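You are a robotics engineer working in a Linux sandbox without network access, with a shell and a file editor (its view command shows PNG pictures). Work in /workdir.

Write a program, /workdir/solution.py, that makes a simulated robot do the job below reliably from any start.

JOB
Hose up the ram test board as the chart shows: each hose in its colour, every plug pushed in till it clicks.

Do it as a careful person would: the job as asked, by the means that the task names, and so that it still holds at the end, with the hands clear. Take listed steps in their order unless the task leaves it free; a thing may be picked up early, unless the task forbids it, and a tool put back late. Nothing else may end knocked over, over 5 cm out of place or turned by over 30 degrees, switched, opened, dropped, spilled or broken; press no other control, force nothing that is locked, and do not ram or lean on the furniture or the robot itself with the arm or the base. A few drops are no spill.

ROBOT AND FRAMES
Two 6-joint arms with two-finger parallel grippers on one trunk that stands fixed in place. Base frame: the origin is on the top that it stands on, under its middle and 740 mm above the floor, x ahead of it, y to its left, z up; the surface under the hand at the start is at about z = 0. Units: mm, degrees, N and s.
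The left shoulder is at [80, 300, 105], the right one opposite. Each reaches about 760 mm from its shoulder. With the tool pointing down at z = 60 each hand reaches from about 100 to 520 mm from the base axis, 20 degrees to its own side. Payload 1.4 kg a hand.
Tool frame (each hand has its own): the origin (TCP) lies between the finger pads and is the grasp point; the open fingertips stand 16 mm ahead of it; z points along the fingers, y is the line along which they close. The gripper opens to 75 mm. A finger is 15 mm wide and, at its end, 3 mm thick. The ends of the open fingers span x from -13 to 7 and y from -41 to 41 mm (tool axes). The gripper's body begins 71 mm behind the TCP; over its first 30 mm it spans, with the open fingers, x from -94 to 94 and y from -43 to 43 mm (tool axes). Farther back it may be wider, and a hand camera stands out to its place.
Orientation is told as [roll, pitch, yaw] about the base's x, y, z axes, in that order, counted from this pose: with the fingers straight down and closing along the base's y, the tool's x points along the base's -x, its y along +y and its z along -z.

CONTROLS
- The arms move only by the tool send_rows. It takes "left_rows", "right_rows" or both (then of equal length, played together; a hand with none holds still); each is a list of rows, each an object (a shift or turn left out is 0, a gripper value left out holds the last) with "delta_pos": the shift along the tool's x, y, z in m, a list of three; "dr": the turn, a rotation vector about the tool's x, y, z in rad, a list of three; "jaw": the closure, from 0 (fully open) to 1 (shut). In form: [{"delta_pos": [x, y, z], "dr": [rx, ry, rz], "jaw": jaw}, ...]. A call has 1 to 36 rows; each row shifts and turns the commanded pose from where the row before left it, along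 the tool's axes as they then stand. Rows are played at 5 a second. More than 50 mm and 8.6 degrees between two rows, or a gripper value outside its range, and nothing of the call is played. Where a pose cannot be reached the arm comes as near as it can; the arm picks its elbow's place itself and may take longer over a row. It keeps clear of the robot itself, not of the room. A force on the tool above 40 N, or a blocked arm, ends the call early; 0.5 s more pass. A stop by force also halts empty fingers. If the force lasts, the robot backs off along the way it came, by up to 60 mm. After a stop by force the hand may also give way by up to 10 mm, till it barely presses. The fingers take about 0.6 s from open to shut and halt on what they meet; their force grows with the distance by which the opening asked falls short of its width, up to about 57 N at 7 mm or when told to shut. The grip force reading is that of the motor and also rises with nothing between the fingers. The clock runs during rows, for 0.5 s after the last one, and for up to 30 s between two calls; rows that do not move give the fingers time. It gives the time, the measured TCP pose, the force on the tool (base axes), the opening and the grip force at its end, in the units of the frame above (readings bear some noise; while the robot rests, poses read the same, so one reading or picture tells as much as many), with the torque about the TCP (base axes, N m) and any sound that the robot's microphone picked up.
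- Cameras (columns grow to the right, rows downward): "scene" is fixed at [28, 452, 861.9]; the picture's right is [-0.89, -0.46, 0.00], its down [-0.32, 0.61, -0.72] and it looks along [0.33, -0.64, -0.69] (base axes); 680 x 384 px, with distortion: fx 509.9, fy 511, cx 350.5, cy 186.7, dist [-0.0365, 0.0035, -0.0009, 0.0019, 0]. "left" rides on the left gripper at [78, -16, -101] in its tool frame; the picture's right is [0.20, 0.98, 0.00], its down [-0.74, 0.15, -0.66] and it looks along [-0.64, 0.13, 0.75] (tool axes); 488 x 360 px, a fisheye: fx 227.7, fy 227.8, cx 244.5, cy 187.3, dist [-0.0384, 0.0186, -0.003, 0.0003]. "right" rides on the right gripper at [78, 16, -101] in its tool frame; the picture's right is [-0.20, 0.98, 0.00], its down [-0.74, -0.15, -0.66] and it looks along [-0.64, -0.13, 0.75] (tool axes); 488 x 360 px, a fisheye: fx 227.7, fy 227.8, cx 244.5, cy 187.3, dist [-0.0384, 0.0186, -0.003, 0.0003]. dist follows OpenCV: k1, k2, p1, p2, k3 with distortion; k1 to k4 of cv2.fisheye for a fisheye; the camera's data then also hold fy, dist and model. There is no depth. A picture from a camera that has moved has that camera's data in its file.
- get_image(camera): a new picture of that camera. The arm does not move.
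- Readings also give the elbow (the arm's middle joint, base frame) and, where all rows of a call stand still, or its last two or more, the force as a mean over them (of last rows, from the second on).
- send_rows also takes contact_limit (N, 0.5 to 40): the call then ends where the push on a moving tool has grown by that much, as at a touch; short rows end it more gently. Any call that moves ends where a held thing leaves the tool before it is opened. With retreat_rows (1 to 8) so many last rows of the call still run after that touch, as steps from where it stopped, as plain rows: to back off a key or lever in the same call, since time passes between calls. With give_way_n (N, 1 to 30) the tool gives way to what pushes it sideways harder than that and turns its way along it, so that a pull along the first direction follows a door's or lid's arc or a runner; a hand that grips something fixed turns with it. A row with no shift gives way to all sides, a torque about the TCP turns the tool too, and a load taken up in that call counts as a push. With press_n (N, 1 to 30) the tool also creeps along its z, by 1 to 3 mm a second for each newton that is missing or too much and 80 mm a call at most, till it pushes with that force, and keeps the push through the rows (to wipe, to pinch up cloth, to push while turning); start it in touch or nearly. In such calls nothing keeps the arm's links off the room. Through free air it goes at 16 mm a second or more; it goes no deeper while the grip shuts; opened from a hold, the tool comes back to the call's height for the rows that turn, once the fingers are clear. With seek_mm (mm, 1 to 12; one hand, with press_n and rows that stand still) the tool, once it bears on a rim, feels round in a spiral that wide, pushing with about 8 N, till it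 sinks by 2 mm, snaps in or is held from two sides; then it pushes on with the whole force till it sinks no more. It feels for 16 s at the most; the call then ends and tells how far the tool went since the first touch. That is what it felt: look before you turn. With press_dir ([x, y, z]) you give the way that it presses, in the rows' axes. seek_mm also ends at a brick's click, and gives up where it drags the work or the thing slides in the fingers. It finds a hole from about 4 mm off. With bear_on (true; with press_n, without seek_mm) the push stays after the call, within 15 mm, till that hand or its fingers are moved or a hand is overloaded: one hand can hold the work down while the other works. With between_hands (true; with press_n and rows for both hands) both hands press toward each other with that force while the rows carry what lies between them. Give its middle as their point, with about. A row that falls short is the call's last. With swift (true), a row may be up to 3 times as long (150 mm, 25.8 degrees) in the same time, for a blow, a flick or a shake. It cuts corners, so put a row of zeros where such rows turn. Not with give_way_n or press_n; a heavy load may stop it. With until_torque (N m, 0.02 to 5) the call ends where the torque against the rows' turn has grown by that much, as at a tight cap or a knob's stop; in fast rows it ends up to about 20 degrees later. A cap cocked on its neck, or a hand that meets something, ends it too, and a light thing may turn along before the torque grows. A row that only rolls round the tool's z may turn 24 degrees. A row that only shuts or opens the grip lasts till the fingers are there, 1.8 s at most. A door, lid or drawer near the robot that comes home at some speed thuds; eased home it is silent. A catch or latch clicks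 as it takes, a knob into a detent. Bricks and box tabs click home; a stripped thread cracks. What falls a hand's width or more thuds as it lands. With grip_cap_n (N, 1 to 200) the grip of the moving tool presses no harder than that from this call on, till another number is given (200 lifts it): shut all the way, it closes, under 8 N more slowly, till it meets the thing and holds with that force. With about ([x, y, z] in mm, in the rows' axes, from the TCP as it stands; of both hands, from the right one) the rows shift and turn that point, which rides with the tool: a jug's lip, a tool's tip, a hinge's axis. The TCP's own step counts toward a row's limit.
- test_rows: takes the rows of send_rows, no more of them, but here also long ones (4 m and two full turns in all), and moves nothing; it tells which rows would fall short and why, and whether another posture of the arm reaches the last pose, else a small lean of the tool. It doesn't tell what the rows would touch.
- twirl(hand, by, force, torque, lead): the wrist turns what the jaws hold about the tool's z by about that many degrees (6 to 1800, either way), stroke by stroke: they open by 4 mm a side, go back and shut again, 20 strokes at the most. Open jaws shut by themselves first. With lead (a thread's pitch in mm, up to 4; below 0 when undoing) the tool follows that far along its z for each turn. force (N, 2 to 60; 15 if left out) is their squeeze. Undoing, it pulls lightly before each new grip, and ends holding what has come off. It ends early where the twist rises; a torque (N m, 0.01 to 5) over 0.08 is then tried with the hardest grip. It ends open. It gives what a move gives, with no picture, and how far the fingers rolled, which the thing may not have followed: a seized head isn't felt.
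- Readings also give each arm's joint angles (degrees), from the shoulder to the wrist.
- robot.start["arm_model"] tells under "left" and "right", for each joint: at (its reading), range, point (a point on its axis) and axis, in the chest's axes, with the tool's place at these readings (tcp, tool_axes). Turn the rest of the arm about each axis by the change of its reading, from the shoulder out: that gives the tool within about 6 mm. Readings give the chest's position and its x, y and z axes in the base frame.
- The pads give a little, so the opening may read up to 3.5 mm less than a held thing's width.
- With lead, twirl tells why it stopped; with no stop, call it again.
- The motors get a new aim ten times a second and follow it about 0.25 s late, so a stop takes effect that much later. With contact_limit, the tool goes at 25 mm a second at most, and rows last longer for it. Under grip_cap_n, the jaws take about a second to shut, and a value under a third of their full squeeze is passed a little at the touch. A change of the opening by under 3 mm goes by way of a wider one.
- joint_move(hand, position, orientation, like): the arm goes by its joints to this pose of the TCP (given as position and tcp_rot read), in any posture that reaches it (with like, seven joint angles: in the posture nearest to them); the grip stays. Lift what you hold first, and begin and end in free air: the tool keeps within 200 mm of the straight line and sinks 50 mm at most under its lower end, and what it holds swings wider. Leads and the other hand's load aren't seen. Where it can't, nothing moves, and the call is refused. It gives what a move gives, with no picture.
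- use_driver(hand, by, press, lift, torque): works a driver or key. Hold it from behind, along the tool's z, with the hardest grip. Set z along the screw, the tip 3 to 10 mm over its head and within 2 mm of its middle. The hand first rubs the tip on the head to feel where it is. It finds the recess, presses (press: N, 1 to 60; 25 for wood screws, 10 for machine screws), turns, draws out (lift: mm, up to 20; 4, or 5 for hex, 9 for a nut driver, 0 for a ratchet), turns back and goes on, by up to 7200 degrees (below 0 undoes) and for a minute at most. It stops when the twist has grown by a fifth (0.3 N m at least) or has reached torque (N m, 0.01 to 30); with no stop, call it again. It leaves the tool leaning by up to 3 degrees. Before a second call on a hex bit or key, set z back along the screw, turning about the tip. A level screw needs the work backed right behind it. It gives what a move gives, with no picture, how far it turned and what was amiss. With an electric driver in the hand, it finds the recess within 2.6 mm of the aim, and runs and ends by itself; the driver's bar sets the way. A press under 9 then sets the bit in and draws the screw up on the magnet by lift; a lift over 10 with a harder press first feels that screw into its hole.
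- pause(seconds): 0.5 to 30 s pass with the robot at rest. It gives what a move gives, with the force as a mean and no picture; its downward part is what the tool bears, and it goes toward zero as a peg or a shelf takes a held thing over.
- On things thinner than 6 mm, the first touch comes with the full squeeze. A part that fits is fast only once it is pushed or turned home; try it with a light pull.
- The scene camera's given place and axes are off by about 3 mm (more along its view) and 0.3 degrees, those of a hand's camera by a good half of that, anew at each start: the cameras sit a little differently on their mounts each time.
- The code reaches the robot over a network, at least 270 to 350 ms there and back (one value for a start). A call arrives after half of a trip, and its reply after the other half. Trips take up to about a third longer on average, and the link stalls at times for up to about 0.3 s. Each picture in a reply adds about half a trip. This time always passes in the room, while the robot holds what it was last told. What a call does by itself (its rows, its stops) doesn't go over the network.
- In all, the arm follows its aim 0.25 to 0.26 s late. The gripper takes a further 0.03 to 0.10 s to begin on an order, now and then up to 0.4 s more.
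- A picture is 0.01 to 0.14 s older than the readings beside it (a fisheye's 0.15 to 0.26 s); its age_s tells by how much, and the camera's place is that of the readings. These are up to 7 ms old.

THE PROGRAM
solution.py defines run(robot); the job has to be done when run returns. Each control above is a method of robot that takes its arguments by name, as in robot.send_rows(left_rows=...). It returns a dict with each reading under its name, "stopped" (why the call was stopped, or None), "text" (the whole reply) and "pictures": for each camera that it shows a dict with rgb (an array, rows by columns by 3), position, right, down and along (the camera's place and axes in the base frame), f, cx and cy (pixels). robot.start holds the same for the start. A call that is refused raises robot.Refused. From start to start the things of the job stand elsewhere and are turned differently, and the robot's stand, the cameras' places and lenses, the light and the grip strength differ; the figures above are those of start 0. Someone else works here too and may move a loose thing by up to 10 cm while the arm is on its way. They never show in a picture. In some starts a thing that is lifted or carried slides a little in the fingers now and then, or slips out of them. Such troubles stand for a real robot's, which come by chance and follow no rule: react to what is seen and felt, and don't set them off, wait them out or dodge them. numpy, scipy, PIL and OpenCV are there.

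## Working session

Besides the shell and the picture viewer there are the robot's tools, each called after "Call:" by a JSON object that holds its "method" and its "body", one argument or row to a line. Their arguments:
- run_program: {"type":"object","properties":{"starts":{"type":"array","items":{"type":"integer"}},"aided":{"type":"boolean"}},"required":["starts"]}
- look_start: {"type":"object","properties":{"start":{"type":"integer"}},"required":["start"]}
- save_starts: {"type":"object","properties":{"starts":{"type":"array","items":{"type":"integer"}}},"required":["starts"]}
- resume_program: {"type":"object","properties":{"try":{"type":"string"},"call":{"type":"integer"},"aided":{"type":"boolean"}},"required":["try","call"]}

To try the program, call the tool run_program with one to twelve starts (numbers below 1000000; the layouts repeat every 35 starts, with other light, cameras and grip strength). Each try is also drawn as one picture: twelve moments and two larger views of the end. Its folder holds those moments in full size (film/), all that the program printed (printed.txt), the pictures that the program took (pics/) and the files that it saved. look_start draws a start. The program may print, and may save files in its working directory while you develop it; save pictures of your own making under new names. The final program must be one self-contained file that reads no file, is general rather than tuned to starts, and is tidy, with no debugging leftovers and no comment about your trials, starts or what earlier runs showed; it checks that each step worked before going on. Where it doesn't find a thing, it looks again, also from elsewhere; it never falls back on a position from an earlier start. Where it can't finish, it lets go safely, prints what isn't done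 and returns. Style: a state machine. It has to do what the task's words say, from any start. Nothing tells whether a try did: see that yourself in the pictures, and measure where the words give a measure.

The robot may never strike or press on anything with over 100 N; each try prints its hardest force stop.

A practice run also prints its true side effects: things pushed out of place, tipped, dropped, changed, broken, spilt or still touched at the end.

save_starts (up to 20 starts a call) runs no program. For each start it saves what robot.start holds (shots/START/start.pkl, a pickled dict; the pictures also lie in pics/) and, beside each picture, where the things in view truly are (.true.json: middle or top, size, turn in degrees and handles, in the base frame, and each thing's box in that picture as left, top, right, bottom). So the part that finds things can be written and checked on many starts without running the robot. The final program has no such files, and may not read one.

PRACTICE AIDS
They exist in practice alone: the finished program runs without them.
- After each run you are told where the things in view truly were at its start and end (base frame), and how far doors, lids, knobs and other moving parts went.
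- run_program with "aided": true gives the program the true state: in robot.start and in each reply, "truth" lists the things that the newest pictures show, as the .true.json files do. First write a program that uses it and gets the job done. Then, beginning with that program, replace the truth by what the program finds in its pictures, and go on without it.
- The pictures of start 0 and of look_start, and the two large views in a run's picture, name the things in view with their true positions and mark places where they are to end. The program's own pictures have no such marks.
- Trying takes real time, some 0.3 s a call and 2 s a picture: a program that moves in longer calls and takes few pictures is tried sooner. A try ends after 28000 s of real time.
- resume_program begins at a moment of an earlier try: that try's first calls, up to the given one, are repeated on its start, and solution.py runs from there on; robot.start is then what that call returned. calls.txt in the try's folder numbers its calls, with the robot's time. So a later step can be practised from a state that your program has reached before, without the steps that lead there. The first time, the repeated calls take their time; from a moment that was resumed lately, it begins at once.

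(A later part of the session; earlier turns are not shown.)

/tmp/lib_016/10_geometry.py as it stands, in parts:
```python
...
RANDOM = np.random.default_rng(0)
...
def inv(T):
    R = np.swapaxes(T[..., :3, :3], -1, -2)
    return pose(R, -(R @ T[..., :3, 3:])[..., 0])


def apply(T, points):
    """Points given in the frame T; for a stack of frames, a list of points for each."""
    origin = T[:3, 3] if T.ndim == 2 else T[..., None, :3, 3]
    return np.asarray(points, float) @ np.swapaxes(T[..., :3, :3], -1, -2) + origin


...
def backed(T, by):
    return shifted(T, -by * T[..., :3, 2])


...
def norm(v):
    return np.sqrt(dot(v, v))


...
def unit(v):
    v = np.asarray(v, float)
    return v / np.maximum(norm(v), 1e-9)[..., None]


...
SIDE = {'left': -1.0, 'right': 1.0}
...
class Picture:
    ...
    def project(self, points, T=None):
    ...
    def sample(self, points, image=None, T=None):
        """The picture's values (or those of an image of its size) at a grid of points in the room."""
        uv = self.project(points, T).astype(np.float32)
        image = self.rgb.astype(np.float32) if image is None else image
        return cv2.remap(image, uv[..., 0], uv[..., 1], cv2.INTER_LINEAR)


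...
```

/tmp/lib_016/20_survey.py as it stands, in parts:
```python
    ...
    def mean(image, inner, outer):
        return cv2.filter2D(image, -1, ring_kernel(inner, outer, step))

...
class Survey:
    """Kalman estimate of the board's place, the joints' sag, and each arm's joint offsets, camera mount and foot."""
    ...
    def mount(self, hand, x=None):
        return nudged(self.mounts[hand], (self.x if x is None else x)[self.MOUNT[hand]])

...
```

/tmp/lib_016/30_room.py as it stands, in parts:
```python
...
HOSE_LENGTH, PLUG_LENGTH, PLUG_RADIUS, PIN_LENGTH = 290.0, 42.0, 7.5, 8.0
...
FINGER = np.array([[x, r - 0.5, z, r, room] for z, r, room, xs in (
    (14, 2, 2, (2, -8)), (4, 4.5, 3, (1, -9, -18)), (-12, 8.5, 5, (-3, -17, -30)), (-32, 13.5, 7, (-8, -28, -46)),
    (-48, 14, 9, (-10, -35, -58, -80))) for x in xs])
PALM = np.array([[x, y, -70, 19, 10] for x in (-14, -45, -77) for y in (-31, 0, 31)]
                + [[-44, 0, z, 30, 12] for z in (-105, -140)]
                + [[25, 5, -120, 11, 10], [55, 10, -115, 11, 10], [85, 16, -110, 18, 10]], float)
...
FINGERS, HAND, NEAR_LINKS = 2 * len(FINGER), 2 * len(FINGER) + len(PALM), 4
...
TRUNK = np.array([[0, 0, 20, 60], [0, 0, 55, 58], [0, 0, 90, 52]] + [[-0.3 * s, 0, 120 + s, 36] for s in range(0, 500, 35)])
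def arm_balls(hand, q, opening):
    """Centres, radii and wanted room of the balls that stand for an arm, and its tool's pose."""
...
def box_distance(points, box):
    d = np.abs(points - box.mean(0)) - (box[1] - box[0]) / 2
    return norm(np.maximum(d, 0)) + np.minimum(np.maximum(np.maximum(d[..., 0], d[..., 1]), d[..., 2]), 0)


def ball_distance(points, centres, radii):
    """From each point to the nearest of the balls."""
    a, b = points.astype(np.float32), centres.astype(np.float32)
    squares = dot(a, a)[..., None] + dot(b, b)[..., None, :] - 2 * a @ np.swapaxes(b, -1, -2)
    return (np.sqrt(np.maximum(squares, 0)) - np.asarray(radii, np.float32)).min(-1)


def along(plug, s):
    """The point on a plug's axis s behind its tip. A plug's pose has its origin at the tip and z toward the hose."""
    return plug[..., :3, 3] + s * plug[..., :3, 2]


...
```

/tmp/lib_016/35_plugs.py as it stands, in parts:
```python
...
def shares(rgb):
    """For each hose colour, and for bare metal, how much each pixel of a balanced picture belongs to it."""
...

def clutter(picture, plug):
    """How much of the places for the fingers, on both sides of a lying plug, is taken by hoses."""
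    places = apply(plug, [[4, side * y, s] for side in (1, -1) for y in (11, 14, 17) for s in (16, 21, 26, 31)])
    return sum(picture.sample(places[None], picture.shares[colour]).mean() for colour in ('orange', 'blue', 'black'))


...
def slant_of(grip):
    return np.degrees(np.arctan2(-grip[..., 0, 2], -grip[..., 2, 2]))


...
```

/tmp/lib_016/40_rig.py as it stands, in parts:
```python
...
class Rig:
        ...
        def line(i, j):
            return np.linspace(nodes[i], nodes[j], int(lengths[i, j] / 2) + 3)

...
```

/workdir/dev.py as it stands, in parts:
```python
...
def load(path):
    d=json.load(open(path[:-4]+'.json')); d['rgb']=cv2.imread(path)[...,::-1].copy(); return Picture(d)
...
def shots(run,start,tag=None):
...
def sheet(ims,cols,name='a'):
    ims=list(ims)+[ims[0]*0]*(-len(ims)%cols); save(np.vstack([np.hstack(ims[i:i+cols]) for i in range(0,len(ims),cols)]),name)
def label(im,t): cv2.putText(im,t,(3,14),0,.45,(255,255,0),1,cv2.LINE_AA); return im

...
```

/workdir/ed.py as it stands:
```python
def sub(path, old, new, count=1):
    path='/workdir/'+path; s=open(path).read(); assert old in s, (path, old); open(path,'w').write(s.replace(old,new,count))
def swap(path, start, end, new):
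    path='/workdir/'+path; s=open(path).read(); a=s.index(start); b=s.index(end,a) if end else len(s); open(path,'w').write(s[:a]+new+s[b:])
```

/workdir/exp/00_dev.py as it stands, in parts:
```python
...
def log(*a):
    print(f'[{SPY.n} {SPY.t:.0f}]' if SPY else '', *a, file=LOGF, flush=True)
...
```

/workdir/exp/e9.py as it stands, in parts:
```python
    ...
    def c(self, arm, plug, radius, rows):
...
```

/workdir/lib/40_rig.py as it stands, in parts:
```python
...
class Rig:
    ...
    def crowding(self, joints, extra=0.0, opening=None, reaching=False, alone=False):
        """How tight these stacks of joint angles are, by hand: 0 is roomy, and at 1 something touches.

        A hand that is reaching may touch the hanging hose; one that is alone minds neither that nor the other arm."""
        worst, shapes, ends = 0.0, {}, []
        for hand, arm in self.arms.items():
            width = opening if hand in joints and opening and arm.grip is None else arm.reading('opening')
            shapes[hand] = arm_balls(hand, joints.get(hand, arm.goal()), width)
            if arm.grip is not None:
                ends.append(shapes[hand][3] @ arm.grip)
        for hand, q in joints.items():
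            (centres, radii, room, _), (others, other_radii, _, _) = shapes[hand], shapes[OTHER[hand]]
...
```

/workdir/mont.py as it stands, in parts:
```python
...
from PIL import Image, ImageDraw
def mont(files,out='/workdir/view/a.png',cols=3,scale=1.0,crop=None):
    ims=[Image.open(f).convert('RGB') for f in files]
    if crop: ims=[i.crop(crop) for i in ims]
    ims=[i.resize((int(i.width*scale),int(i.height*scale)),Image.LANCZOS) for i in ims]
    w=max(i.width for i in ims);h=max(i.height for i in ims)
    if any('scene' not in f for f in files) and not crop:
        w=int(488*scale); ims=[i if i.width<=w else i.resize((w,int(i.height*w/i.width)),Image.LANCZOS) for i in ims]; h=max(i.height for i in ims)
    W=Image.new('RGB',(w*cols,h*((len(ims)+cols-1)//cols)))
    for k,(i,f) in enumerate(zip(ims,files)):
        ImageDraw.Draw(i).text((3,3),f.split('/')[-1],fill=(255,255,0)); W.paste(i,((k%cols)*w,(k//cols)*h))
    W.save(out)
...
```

```bash
cd /workdir && cat > q37.py <<'E'
from dev import *
import re
BODY=[];FREE=[];ARM=[];AFREE=[];SELF=[]
for s in (0,1,3,4,6,7):
    for p,t,o in pickle.load(open(f'/workdir/runs/017_start{s}/map.pkl','rb')):
        m=[(int(a),b) for a,b in re.findall(r'\(row (\d+): ([^;]*);',t)]; k,why=min(m) if m else (37,'')
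        if len(p)==1:
            (h,q),=p.items(); FREE+=[(h,x,o,s) for x in q[max(k-12,8):k]]
            if 'body' in why: BODY.append((h,q[k],o,s))
            elif why: SELF.append((h,q[k],o,why))
        else:
            AFREE+=[(p['left'][i],p['right'][i],o,s) for i in range(max(k-6,8),k)]
            if 'other arm' in why: ARM.append((p['left'][k],p['right'][k],o,s))
pickle.dump((BODY,FREE,ARM,AFREE),open('/tmp/map.pkl','wb'))
import collections; print(len(BODY),len(FREE),len(ARM),len(AFREE),collections.Counter(x[3] for x in SELF))
def dists(L):
    out=[]
    for h in SIDE:
        for o in (14,45):
            q=np.array([x[1] for x in L if x[0]==h and x[2]==o]); c,r,_,_=arm_balls(h,q,o); c,r=c[:,:-2],r[:-2]
            full=arm_balls(h,q,o); 
            tr=ball_distance(c,TRUNK[:,:3],TRUNK[:,3])-r; own=ball_distance(c[:,:HAND],full[0][:,HAND+NEAR_LINKS+1:],full[1][HAND+NEAR_LINKS+1:])-r[:HAND]
            out+= [(a.min(),a.argmin(),b.min(),b.argmin(),h,qq,cc) for a,b,qq,cc in zip(tr,own,q,c)]
    return out
B=dists(BODY); F=dists(FREE)
print('trunk dist of barred',np.percentile([b[0] for b in B],[0,10,30,50,70,90,100]),'free',np.percentile([b[0] for b in F],[0,.1,1,5]))
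print('own dist of barred',np.percentile([b[2] for b in B],[0,10,30,50,70,90,100]),'free',np.percentile([b[2] for b in F],[0,.1,1,5]))
import matplotlib; matplotlib.use('Agg'); import matplotlib.pyplot as P
f,a=P.subplots(1,2,figsize=(14,6)); a[0].plot([b[0] for b in F],[b[2] for b in F],'g.',ms=1); a[0].plot([b[0] for b in B],[b[2] for b in B],'r.',ms=4); a[0].set_xlabel('trunk'); a[0].set_ylabel('own')
def ad(L):
    out=[]
    for o in (14,45):
        (c,r,_,_),(d,s,_,_)=(arm_balls(h,np.array([x[i] for x in L if x[2]==o]),o) for i,h in enumerate(SIDE))
        D=norm(c[:,:,None]-d[:,None])-r[:,None]-s; D=D.reshape(len(D),-1); out+=[(m,*divmod(i,len(s))) for m,i in zip(D.min(1),D.argmin(1))]
    return np.array(out)
A=ad(ARM); AF=ad(AFREE); a[1].plot(AF[:,1:].max(1)+.3,AF[:,0],'g.',ms=1); a[1].plot(A[:,1:].max(1),A[:,0],'r.',ms=3); a[1].set_ylim(-30,90)
P.tight_layout(); P.savefig('/workdir/view/a.png')
E
python3 q37.py
```

```text
834 32961 1356 16351 Counter({'the arm would meet the other arm': 216})
trunk dist of barred [-52.3  -34.81 -27.16  31.29 104.65 186.3  255.05] free [-41.98 -32.69 -22.72  -8.35]
own dist of barred [-12.04   0.4   12.06  83.84 109.2  127.81 136.73] free [-10.63  -4.96   4.69  18.43]Traceback (most recent call last):
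  File "/workdir/q37.py", line 28, in <module>
    import matplotlib; matplotlib.use('Agg'); import matplotlib.pyplot as P
    ^^^^^^^^^^^^^^^^^
ModuleNotFoundError: No module named 'matplotlib'
```

```bash
cd /workdir && cat > q38.py <<'E'
from dev import *
BODY,FREE,ARM,AFREE=pickle.load(open('/tmp/map.pkl','rb'))
def balls(L):
    C=[];Q=[]
    for h in SIDE:
        for o in (14,45):
            q=np.array([x[1] for x in L if x[0]==h and x[2]==o]); c,r,_,_=arm_balls(h,q,o); C.append(c*[1,-SIDE[h],1]); Q.append(q)
    return np.concatenate(C),r,np.concatenate(Q)
C,r,Q=balls(FREE); B,_,QB=balls(BODY)
tr=(ball_distance(B[:,:-2],TRUNK[:,:3],TRUNK[:,3])-r[:-2]); own=ball_distance(B[:,:HAND],B[:,HAND+NEAR_LINKS+1:],r[HAND+NEAR_LINKS+1:])-r[:HAND]
odd=(tr.min(1)>0)&(own.min(1)>25); print(odd.sum())
ims=[]
for z0,z1 in ((-20,25),(25,50),(50,75),(75,100),(100,130),(130,170),(170,230),(230,330)):
    im=np.zeros((700,360,3),np.uint8); px=lambda p:(int(p[0]+130),int(480-p[1]))
    P=C[:,:HAND].reshape(-1,3); P=P[(P[:,2]>z0)&(P[:,2]<z1)]
    u=(P[:,0]+130).astype(int); v=(480-P[:,1]).astype(int); ok=(u>=0)&(u<360)&(v>=0)&(v<700); im[v[ok],u[ok]]=(0,130,0)
    for b in B[odd]:
        for i,col in ((HAND-1,(255,60,60)),(0,(255,255,0))):
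            if z0<b[i,2]<z1: cv2.circle(im,px(b[i]),2,col,-1)
    cv2.circle(im,px((0,0)),60,(255,255,255),1); cv2.circle(im,px((60,300)),50,(255,255,255),1); cv2.line(im,(359,0),(359,700),(90,90,90))
    ims.append(label(im,f'z {z0}..{z1}'))
sheet(ims,4)
E
python3 q38.py
```

```text
117
```

View /workdir/view/a.png

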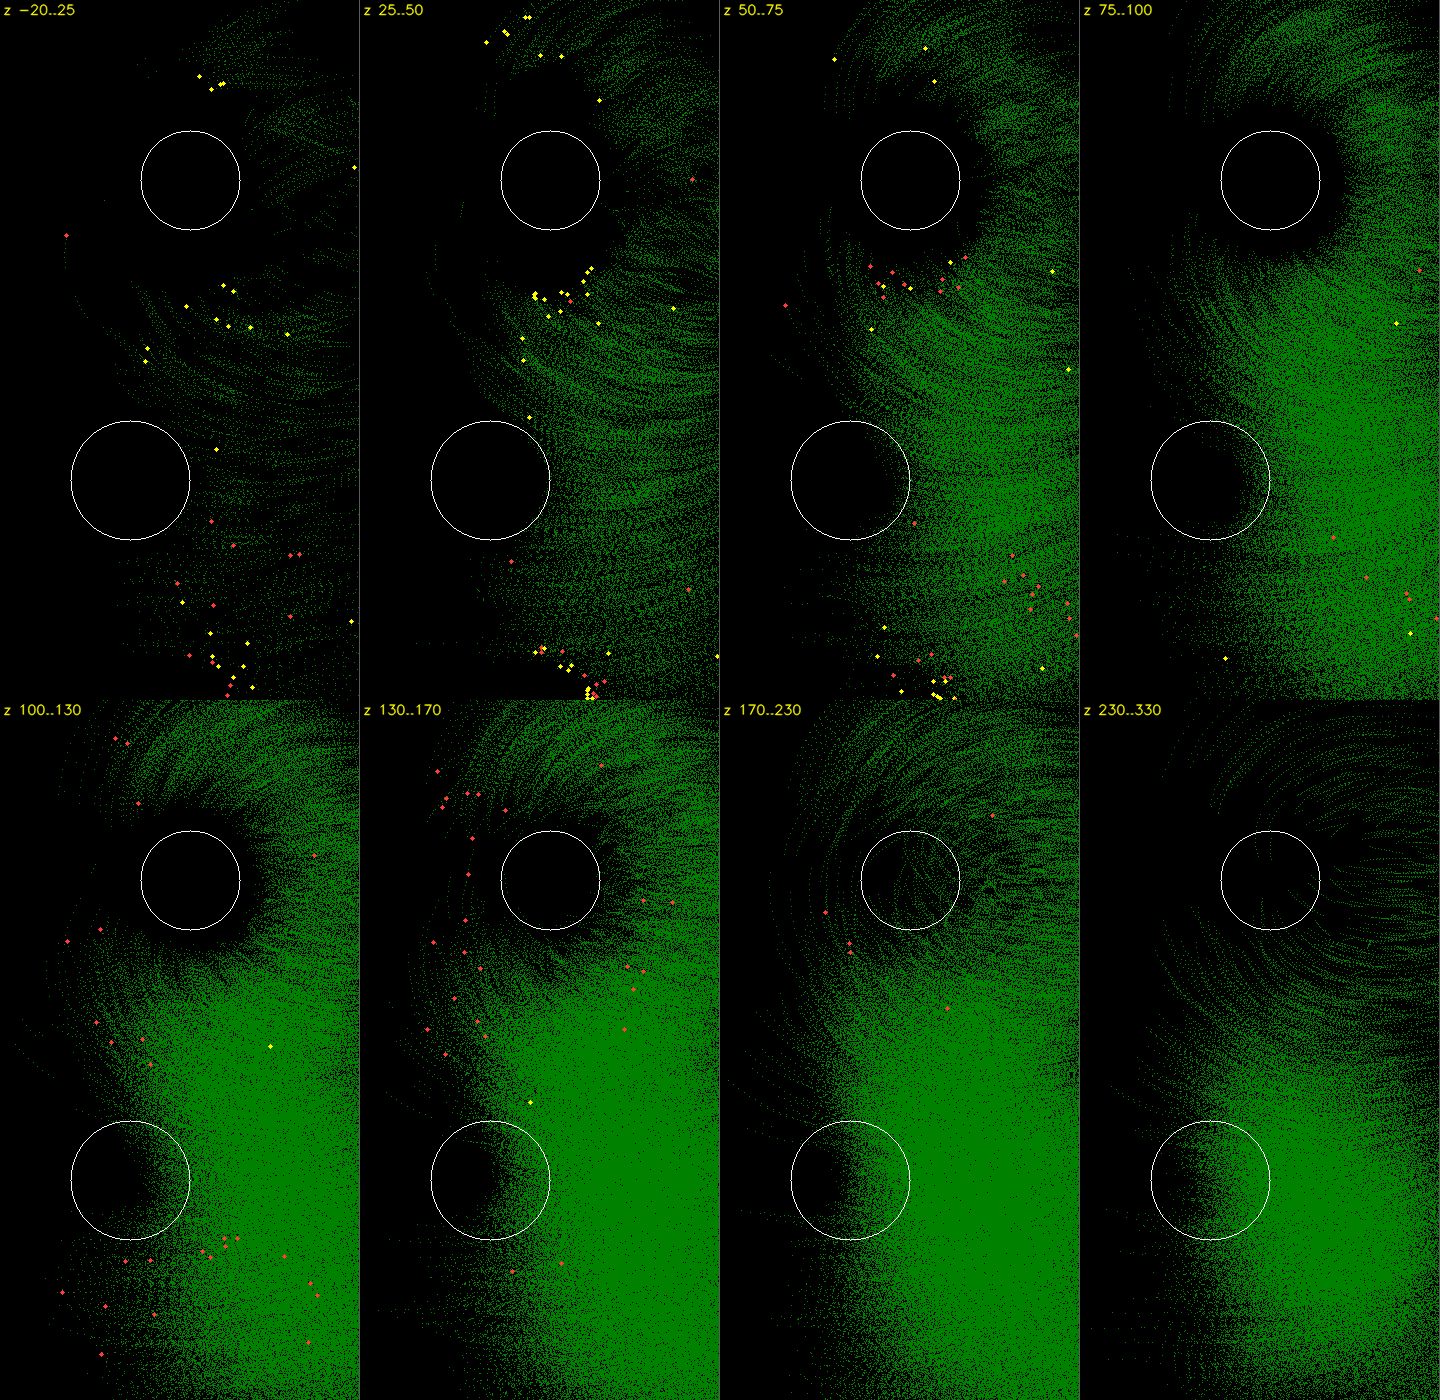

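```bash
cd /workdir && cat > q39.py <<'E'
from dev import *
BODY,FREE,ARM,AFREE=pickle.load(open('/tmp/map.pkl','rb'))
def balls(L):
    C=[];Q=[]
    for h in SIDE:
        for o in (14,45):
            q=np.array([x[1] for x in L if x[0]==h and x[2]==o]); c,r,_,_=arm_balls(h,q,o); C.append(c*[1,-SIDE[h],1]); Q.append(q)
    return np.concatenate(C),r,np.concatenate(Q)
C,r,Q=balls(FREE); B,_,QB=balls(BODY)
box=np.array([[24,200,-50],[96,400,20]],float)
def D(X):
    tr=(ball_distance(X[:,:-2],TRUNK[:,:3],TRUNK[:,3])-r[:-2]); own=ball_distance(X[:,:HAND],X[:,HAND+NEAR_LINKS+1:],r[HAND+NEAR_LINKS+1:])-r[:HAND]
    Y=X[:,:HAND].copy(); Y[...,1]=np.abs(Y[...,1]); return tr,own,box_distance(Y,box)-r[:HAND]
b=D(B); f=D(C)
for i,name in enumerate(('trunk','own','plate')):
    others=np.all([b[j].min(1)>lim for j,lim in enumerate((-5,30,35)) if j!=i],0); sel=others&(b[i].min(1)<60)
    print(name,sel.sum(),'barred',np.percentile(b[i].min(1)[sel],[0,10,50,90,98,100]),'free',np.percentile(f[i].min(1),[0,.1,.5,2]))
    for k in sorted(set(b[i].argmin(1)[sel])):
        m=sel&(b[i].argmin(1)==k); print('    ball',k,m.sum(),b[i].min(1)[m].max().round(),'free min',f[i][:,k].min().round(),end=';')
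    print()
rest=np.all([b[j].min(1)>lim for j,lim in enumerate((-5,30,35))],0); print('unexplained',rest.sum()); print(QB[rest][:12].round()); print(B[rest][:12,[0,HAND-1]].reshape(-1,6).round())
def ad(L):
    out=[]
    for o in (14,45):
        (c,r,_,_),(d,s,_,_)=(arm_balls(h,np.array([x[i] for x in L if x[2]==o]),o) for i,h in enumerate(SIDE))
        D=norm(c[:,:,None]-d[:,None])-r[:,None]-s; D=D.reshape(len(D),-1); out+=[(m,*divmod(i,len(s))) for m,i in zip(D.min(1),D.argmin(1))]
    return np.array(out)
A=ad(ARM); AF=ad(AFREE); print('arm barred',np.percentile(A[:,0],[0,10,50,90,98,99.5,100]),'free',np.percentile(AF[:,0],[0,.1,1,5]))
print(A[np.argsort(-A[:,0])[:25]].round().astype(int).tolist())
E
python3 q39.py
```

```text
trunk 388 barred [-52.3  -38.5  -29.53 -20.21 -11.88  34.66] free [-41.98 -32.69 -26.34 -17.7 ]
    ball 0 3 -14.0 free min -24.0;    ball 1 3 -26.0 free min -24.0;    ball 2 2 -23.0 free min -24.0;    ball 3 1 -27.0 free min -24.0;    ball 4 2 -10.0 free min -25.0;    ball 5 4 -12.0 free min -25.0;    ball 7 1 -12.0 free min -25.0;    ball 8 9 -14.0 free min -28.0;    ball 9 4 -22.0 free min -30.0;    ball 10 12 -13.0 free min -35.0;    ball 11 3 -31.0 free min -27.0;    ball 14 15 -23.0 free min -31.0;    ball 15 1 -15.0 free min -26.0;    ball 16 2 -26.0 free min -25.0;    ball 17 4 -14.0 free min -23.0;    ball 20 3 -7.0 free min -25.0;    ball 22 2 -14.0 free min -29.0;    ball 23 12 -19.0 free min -31.0;    ball 24 2 -26.0 free min -30.0;    ball 25 2 -22.0 free min -33.0;    ball 26 3 -18.0 free min -24.0;    ball 29 19 -22.0 free min -33.0;    ball 30 1 -22.0 free min -21.0;    ball 32 12 -12.0 free min -36.0;    ball 35 8 -30.0 free min -33.0;    ball 36 4 -28.0 free min -25.0;    ball 37 5 -29.0 free min -30.0;    ball 38 23 -22.0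 free min -40.0;    ball 41 1 -22.0 free min -27.0;    ball 42 1 -28.0 free min -25.0;    ball 43 124 2.0 free min -34.0;    ball 44 25 -18.0 free min -40.0;    ball 45 9 -34.0 free min -42.0;    ball 46 26 21.0 free min -39.0;    ball 47 19 22.0 free min -25.0;    ball 48 12 -25.0 free min -31.0;    ball 49 8 35.0 free min -36.0;    ball 50 1 -10.0 free min -23.0;
own 273 barred [-12.04  -5.55   5.71  14.72  22.    36.91] free [-10.63  -4.96   0.76   9.87]
    ball 5 2 14.0 free min 10.0;    ball 8 13 33.0 free min 3.0;    ball 9 2 8.0 free min 3.0;    ball 11 2 18.0 free min 3.0;    ball 20 2 16.0 free min 14.0;    ball 23 16 31.0 free min 8.0;    ball 24 1 1.0 free min 5.0;    ball 26 5 34.0 free min 9.0;    ball 27 2 12.0 free min 7.0;    ball 28 2 8.0 free min 11.0;    ball 30 14 19.0 free min -3.0;    ball 32 14 24.0 free min 1.0;    ball 33 4 2.0 free min 3.0;    ball 35 2 15.0 free min 5.0;    ball 36 2 2.0 free min 5.0;    ball 38 1 8.0 free min 13.0;    ball 43 189 37.0 free min -11.0;
plate 105 barred [-16.99   0.68  19.72  35.18  38.47  42.53] free [-9.18  3.34 17.89 33.46]
    ball 0 25 39.0 free min -1.0;    ball 1 2 14.0 free min 2.0;    ball 2 1 24.0 free min -1.0;    ball 4 1 7.0 free min 12.0;    ball 5 3 29.0 free min 9.0;    ball 7 1 15.0 free min 8.0;    ball 9 1 21.0 free min 19.0;    ball 15 29 39.0 free min -5.0;    ball 16 7 36.0 free min -3.0;    ball 17 2 43.0 free min -3.0;    ball 19 2 25.0 free min 1.0;    ball 23 1 35.0 free min 2.0;    ball 26 1 28.0 free min 8.0;    ball 43 29 35.0 free min -9.0;
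unexplained 14
[[ 72.  43.  68.  47.  37. -62.]
 [ 86.  39.  82. -10. 135.  15.]
 [ 82.  31. 124. -58.  82.   5.]
 [106. -25. 135.  69.  91.  28.]
 [ 74.  35.  83.  27.  42. -35.]
 [ 79.  29.  94.  10.  63. -28.]
 [ 74.  34.  85.  25.  41. -44.]
 [ 78.  49.  51.  61.  56. -48.]
 [ 63. -28. 139.  73.  84.  31.]
 [ 73.  34. 117. -48.  27.  44.]
 [-81. -29. 137.  72.  77. -65.]
 [ 73.  28. 102.  17.  24. -51.]]
[[ 108. -228.   56.  217. -123.   57.]
 [ 231. -290.  122.  106. -221.   72.]
 [ 131. -257.   59.   83. -125.   -4.]
 [  33.  193.   59.  -25.  268.  181.]
 [  83. -214.   62.  174.  -95.   64.]
 [  94. -238.   61.  154. -102.   67.]
 [  88. -217.   62.  188. -106.   57.]
 [  90. -219.   60.  187. -115.  106.]
 [  61.  191.   60.    1.  228.  191.]
 [  16. -179.  100.   65.  -44.   58.]
 [  85.  399.   60.  -22.  387.  164.]
 [  34. -147.   60.  160.  -76.   25.]]
arm barred [-41.   -20.55  -5.3    5.75  13.19  16.62  31.42] free [-56.   -43.65 -33.51 -24.29]
[[31, 10, 52], [21, 47, 46], [21, 51, 35], [21, 46, 52], [20, 29, 52], [17, 24, 32], [17, 14, 49], [17, 50, 47], [17, 47, 46], [16, 51, 14], [16, 47, 46], [15, 47, 46], [15, 46, 47], [15, 46, 47], [15, 46, 47], [15, 46, 47], [14, 47, 46], [14, 47, 15], [14, 47, 46], [14, 15, 46], [14, 47, 46], [14, 46, 47], [14, 47, 46], [14, 47, 46], [14, 46, 47]]
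```

```bash
cd /workdir && cat > q40.py <<'E'
from dev import *
BODY,FREE,ARM,AFREE=pickle.load(open('/tmp/map.pkl','rb'))
def balls(L):
    C=[]
    for h in SIDE:
        for o in (14,45):
            q=np.array([x[1] for x in L if x[0]==h and x[2]==o]); c,r,_,_=arm_balls(h,q,o); C.append(c*[1,-SIDE[h],1])
    return np.concatenate(C),r
C,r=balls(FREE); B,_=balls(BODY)
tr=(ball_distance(B[:,:-2],TRUNK[:,:3],TRUNK[:,3])-r[:-2]).min(1); own=(ball_distance(B[:,:HAND],B[:,HAND+NEAR_LINKS+1:],r[HAND+NEAR_LINKS+1:])-r[:HAND]).min(1)
B=B[(tr>-5)&(own>20)][:,:HAND]; C=C[:,:HAND]; B[...,1]=abs(B[...,1]); C[...,1]=abs(C[...,1]); r=r[:HAND]
big=np.array([[24,200,-50],[96,400,50]],float); C=C[(box_distance(C,big)-r).min(1)<45]; B=B[(box_distance(B,big)-r).min(1)<45]; print(len(B),len(C))
res=[]
for hx in (30,36,42,48):
  for hy in (100,105,110):
    for top in (35,40,45,50,55):
      box=np.array([[60-hx,300-hy,-50],[60+hx,300+hy,top]],float); b=(box_distance(B,box)-r).min(1); f=(box_distance(C,box)-r).min(1); m=np.percentile(b,97); res.append(((f<m).sum(),hx,hy,top,round(m,1),round(b.max(),1)))
for x in sorted(res)[:8]: print(x)
E
python3 q40.py; cat q31.py | head -40
```

```text
125 3986
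(np.int64(313), 30, 105, 55, np.float64(7.4), np.float64(10.0))
(np.int64(315), 30, 105, 50, np.float64(9.8), np.float64(12.5))
(np.int64(332), 30, 100, 55, np.float64(9.8), np.float64(15.0))
(np.int64(337), 36, 105, 55, np.float64(5.5), np.float64(10.0))
(np.int64(348), 30, 100, 50, np.float64(12.4), np.float64(15.0))
(np.int64(350), 36, 110, 55, np.float64(3.9), np.float64(7.5))
(np.int64(351), 30, 100, 45, np.float64(15.1), np.float64(17.5))
(np.int64(370), 36, 105, 50, np.float64(8.8), np.float64(12.5))
import re,glob,numpy as np
rows=[]
for f in sorted(glob.glob('runs/01[36]_start*/log.txt')):
    L=open(f).read().split('\n'); found=held=None; st=''
    for i,l in enumerate(L):
        if 'STATE' in l: st=l.split()[3]
        num=lambda s:np.array([float(v) for v in re.findall(r'-?\d+\.?\d*',s)])
        if '  found' in l: found=num(l.split('found')[1].split('off')[0]); tl=num(l.split('] hd')[1].split('scores')[0])
        if '  held' in l: held=num(l.split('held')[1].split('x_z')[0]); rise=num(l.split('rise')[1])[0]
        if '  take' in l and st=='hand_over':
            hd=num(l.split('hd')[1])[0]; ok='slant' in l; d=found-held; off=(hd-np.degrees(np.arctan2(d[1],d[0]))+180)%360-180
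            lean=-tl[1]*np.cos(np.radians(tl[0]-hd))
            rows.append((abs(off),f[5:16],l.split()[3],ok,round(off),rise,round(np.hypot(*d[:2])),round(lean), 'moved' in L[i+1]))
for r in sorted(rows): print(*r[1:],end=' | ')
```

```bash
cd /workdir && python3 - <<'E'
from ed import *
sub('lib/35_plugs.py','''def clutter(picture, plug):''','''def trace(pictures, colour, plug):
    """Points along the first stretch of a plug's hose, by a beam search for a thin line in all the pictures."""
    paths, ways, scores = along(plug, PLUG_LENGTH)[None, None], plug[None, :3, 2], np.zeros(1)
    for _ in range(8):
        parents = np.resize(np.arange(len(paths)), 6000)
        new = unit(ways[parents] + RANDOM.normal(0, 0.17, (len(parents), 3)))
        points = paths[parents, -1:] + new[:, None] * np.array([[4.7], [9.3], [14.0]])
        scores = scores[parents] - 2 * norm(new - ways[parents]) ** 2
        for p in pictures:
            side, image = 6 * unit(np.cross(new, p.T[:3, 3] - points[:, 1]))[:, None], p.shares[colour]
            beside = np.maximum(p.sample(points + side, image), p.sample(points - side, image))
            scores += np.maximum(p.sample(points, image) - beside, 0).mean(1)
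        best = np.argsort(-scores)[:150]
        paths, ways, scores = np.concatenate([paths[parents], points], 1)[best], new[best], scores[best]
    return paths[:30].mean(0)


def clutter(picture, plug):''')
E
cat > q41.py <<'E'
from dev import *
import re
rows=[];ims=[]
for d in sorted(glob.glob('/workdir/runs/016_start*')):
    s=int(d.split('start')[1]); L=open(d+'/log.txt').read().split('\n'); st=''; ev=[]
    for i,l in enumerate(L):
        if 'STATE' in l: st=l.split()[3]; col=(re.findall(r"\('(\w+)'",l)+[''])[0]
        if '  found' in l: nf=int(l[1:].split()[0])
        if '  take' in l and st=='hand_over' and 'no free way' not in L[i+1] and 'out of reach' not in L[i+1]: ev.append((nf,int(l[1:].split()[0]),col,'ok' if 'slant' in l else 'moved' if 'moved' in L[i+1] else 'MISS',l))
    try: P={p.n:p for p in shots(16,s,'hand_over')}
    except KeyError: continue
    for nf,n,col,res,l in ev:
        pair=[p for k,p in P.items() if nf-9<k<=nf and hasattr(p,'plug')][-2:]; near=[p for k,p in P.items() if nf<k<n][-1]
        plug=pair[-1].plug; pts=trace(pair,col,plug); h=near.hand
        S=Survey(near.mounts); S.x=near.x; T=backed(near.T@inv(S.mount(h)),-55)
        fing=FINGER+[0,20,0,0,0]; parts=np.concatenate([fing,fing*[1,-1,1,1,1],PALM*[1,SIDE[h],1,1,1]])
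        loc=apply(inv(T),pts); cl=ball_distance(loc[3:],parts[:,:3],parts[:,3])-3; sl=slant_of(inv(T)@plug)
        rows.append((cl.min(),f'{s}:{n} {col} {res} clear {cl.min():.0f} at {cl.argmin()+3} slant {sl:.0f} bulge {norm(apply(inv(plug),pts[-1])[:2]):.0f}'))
        for p in pair:
            im=p.rgb.copy()
            for u in p.project(pts[::2]): cv2.circle(im,tuple((u*16).astype(int)),16,(0,255,0),-1,cv2.LINE_AA,4)
            c=p.project(along(plug,75)); ims.append(label(cv2.getRectSubPix(im,(182,220),tuple(map(float,c))),f'{s}:{n} {res} {cl.min():.0f}'))
for _,r in sorted(rows): print(r)
sheet(ims[:48],8,'a'); sheet(ims[48:96],8,'b')
E
python3 q41.py
```

```text
Traceback (most recent call last):
  File "/workdir/q41.py", line 13, in <module>
    pair=[p for k,p in P.items() if nf-9<k<=nf and hasattr(p,'plug')][-2:]; near=[p for k,p in P.items() if nf<k<n][-1]
                                                                                 ~~~~~~~~~~~~~~~~~~~~~~~~~~~~~~~~~~^^^^
IndexError: list index out of range
```

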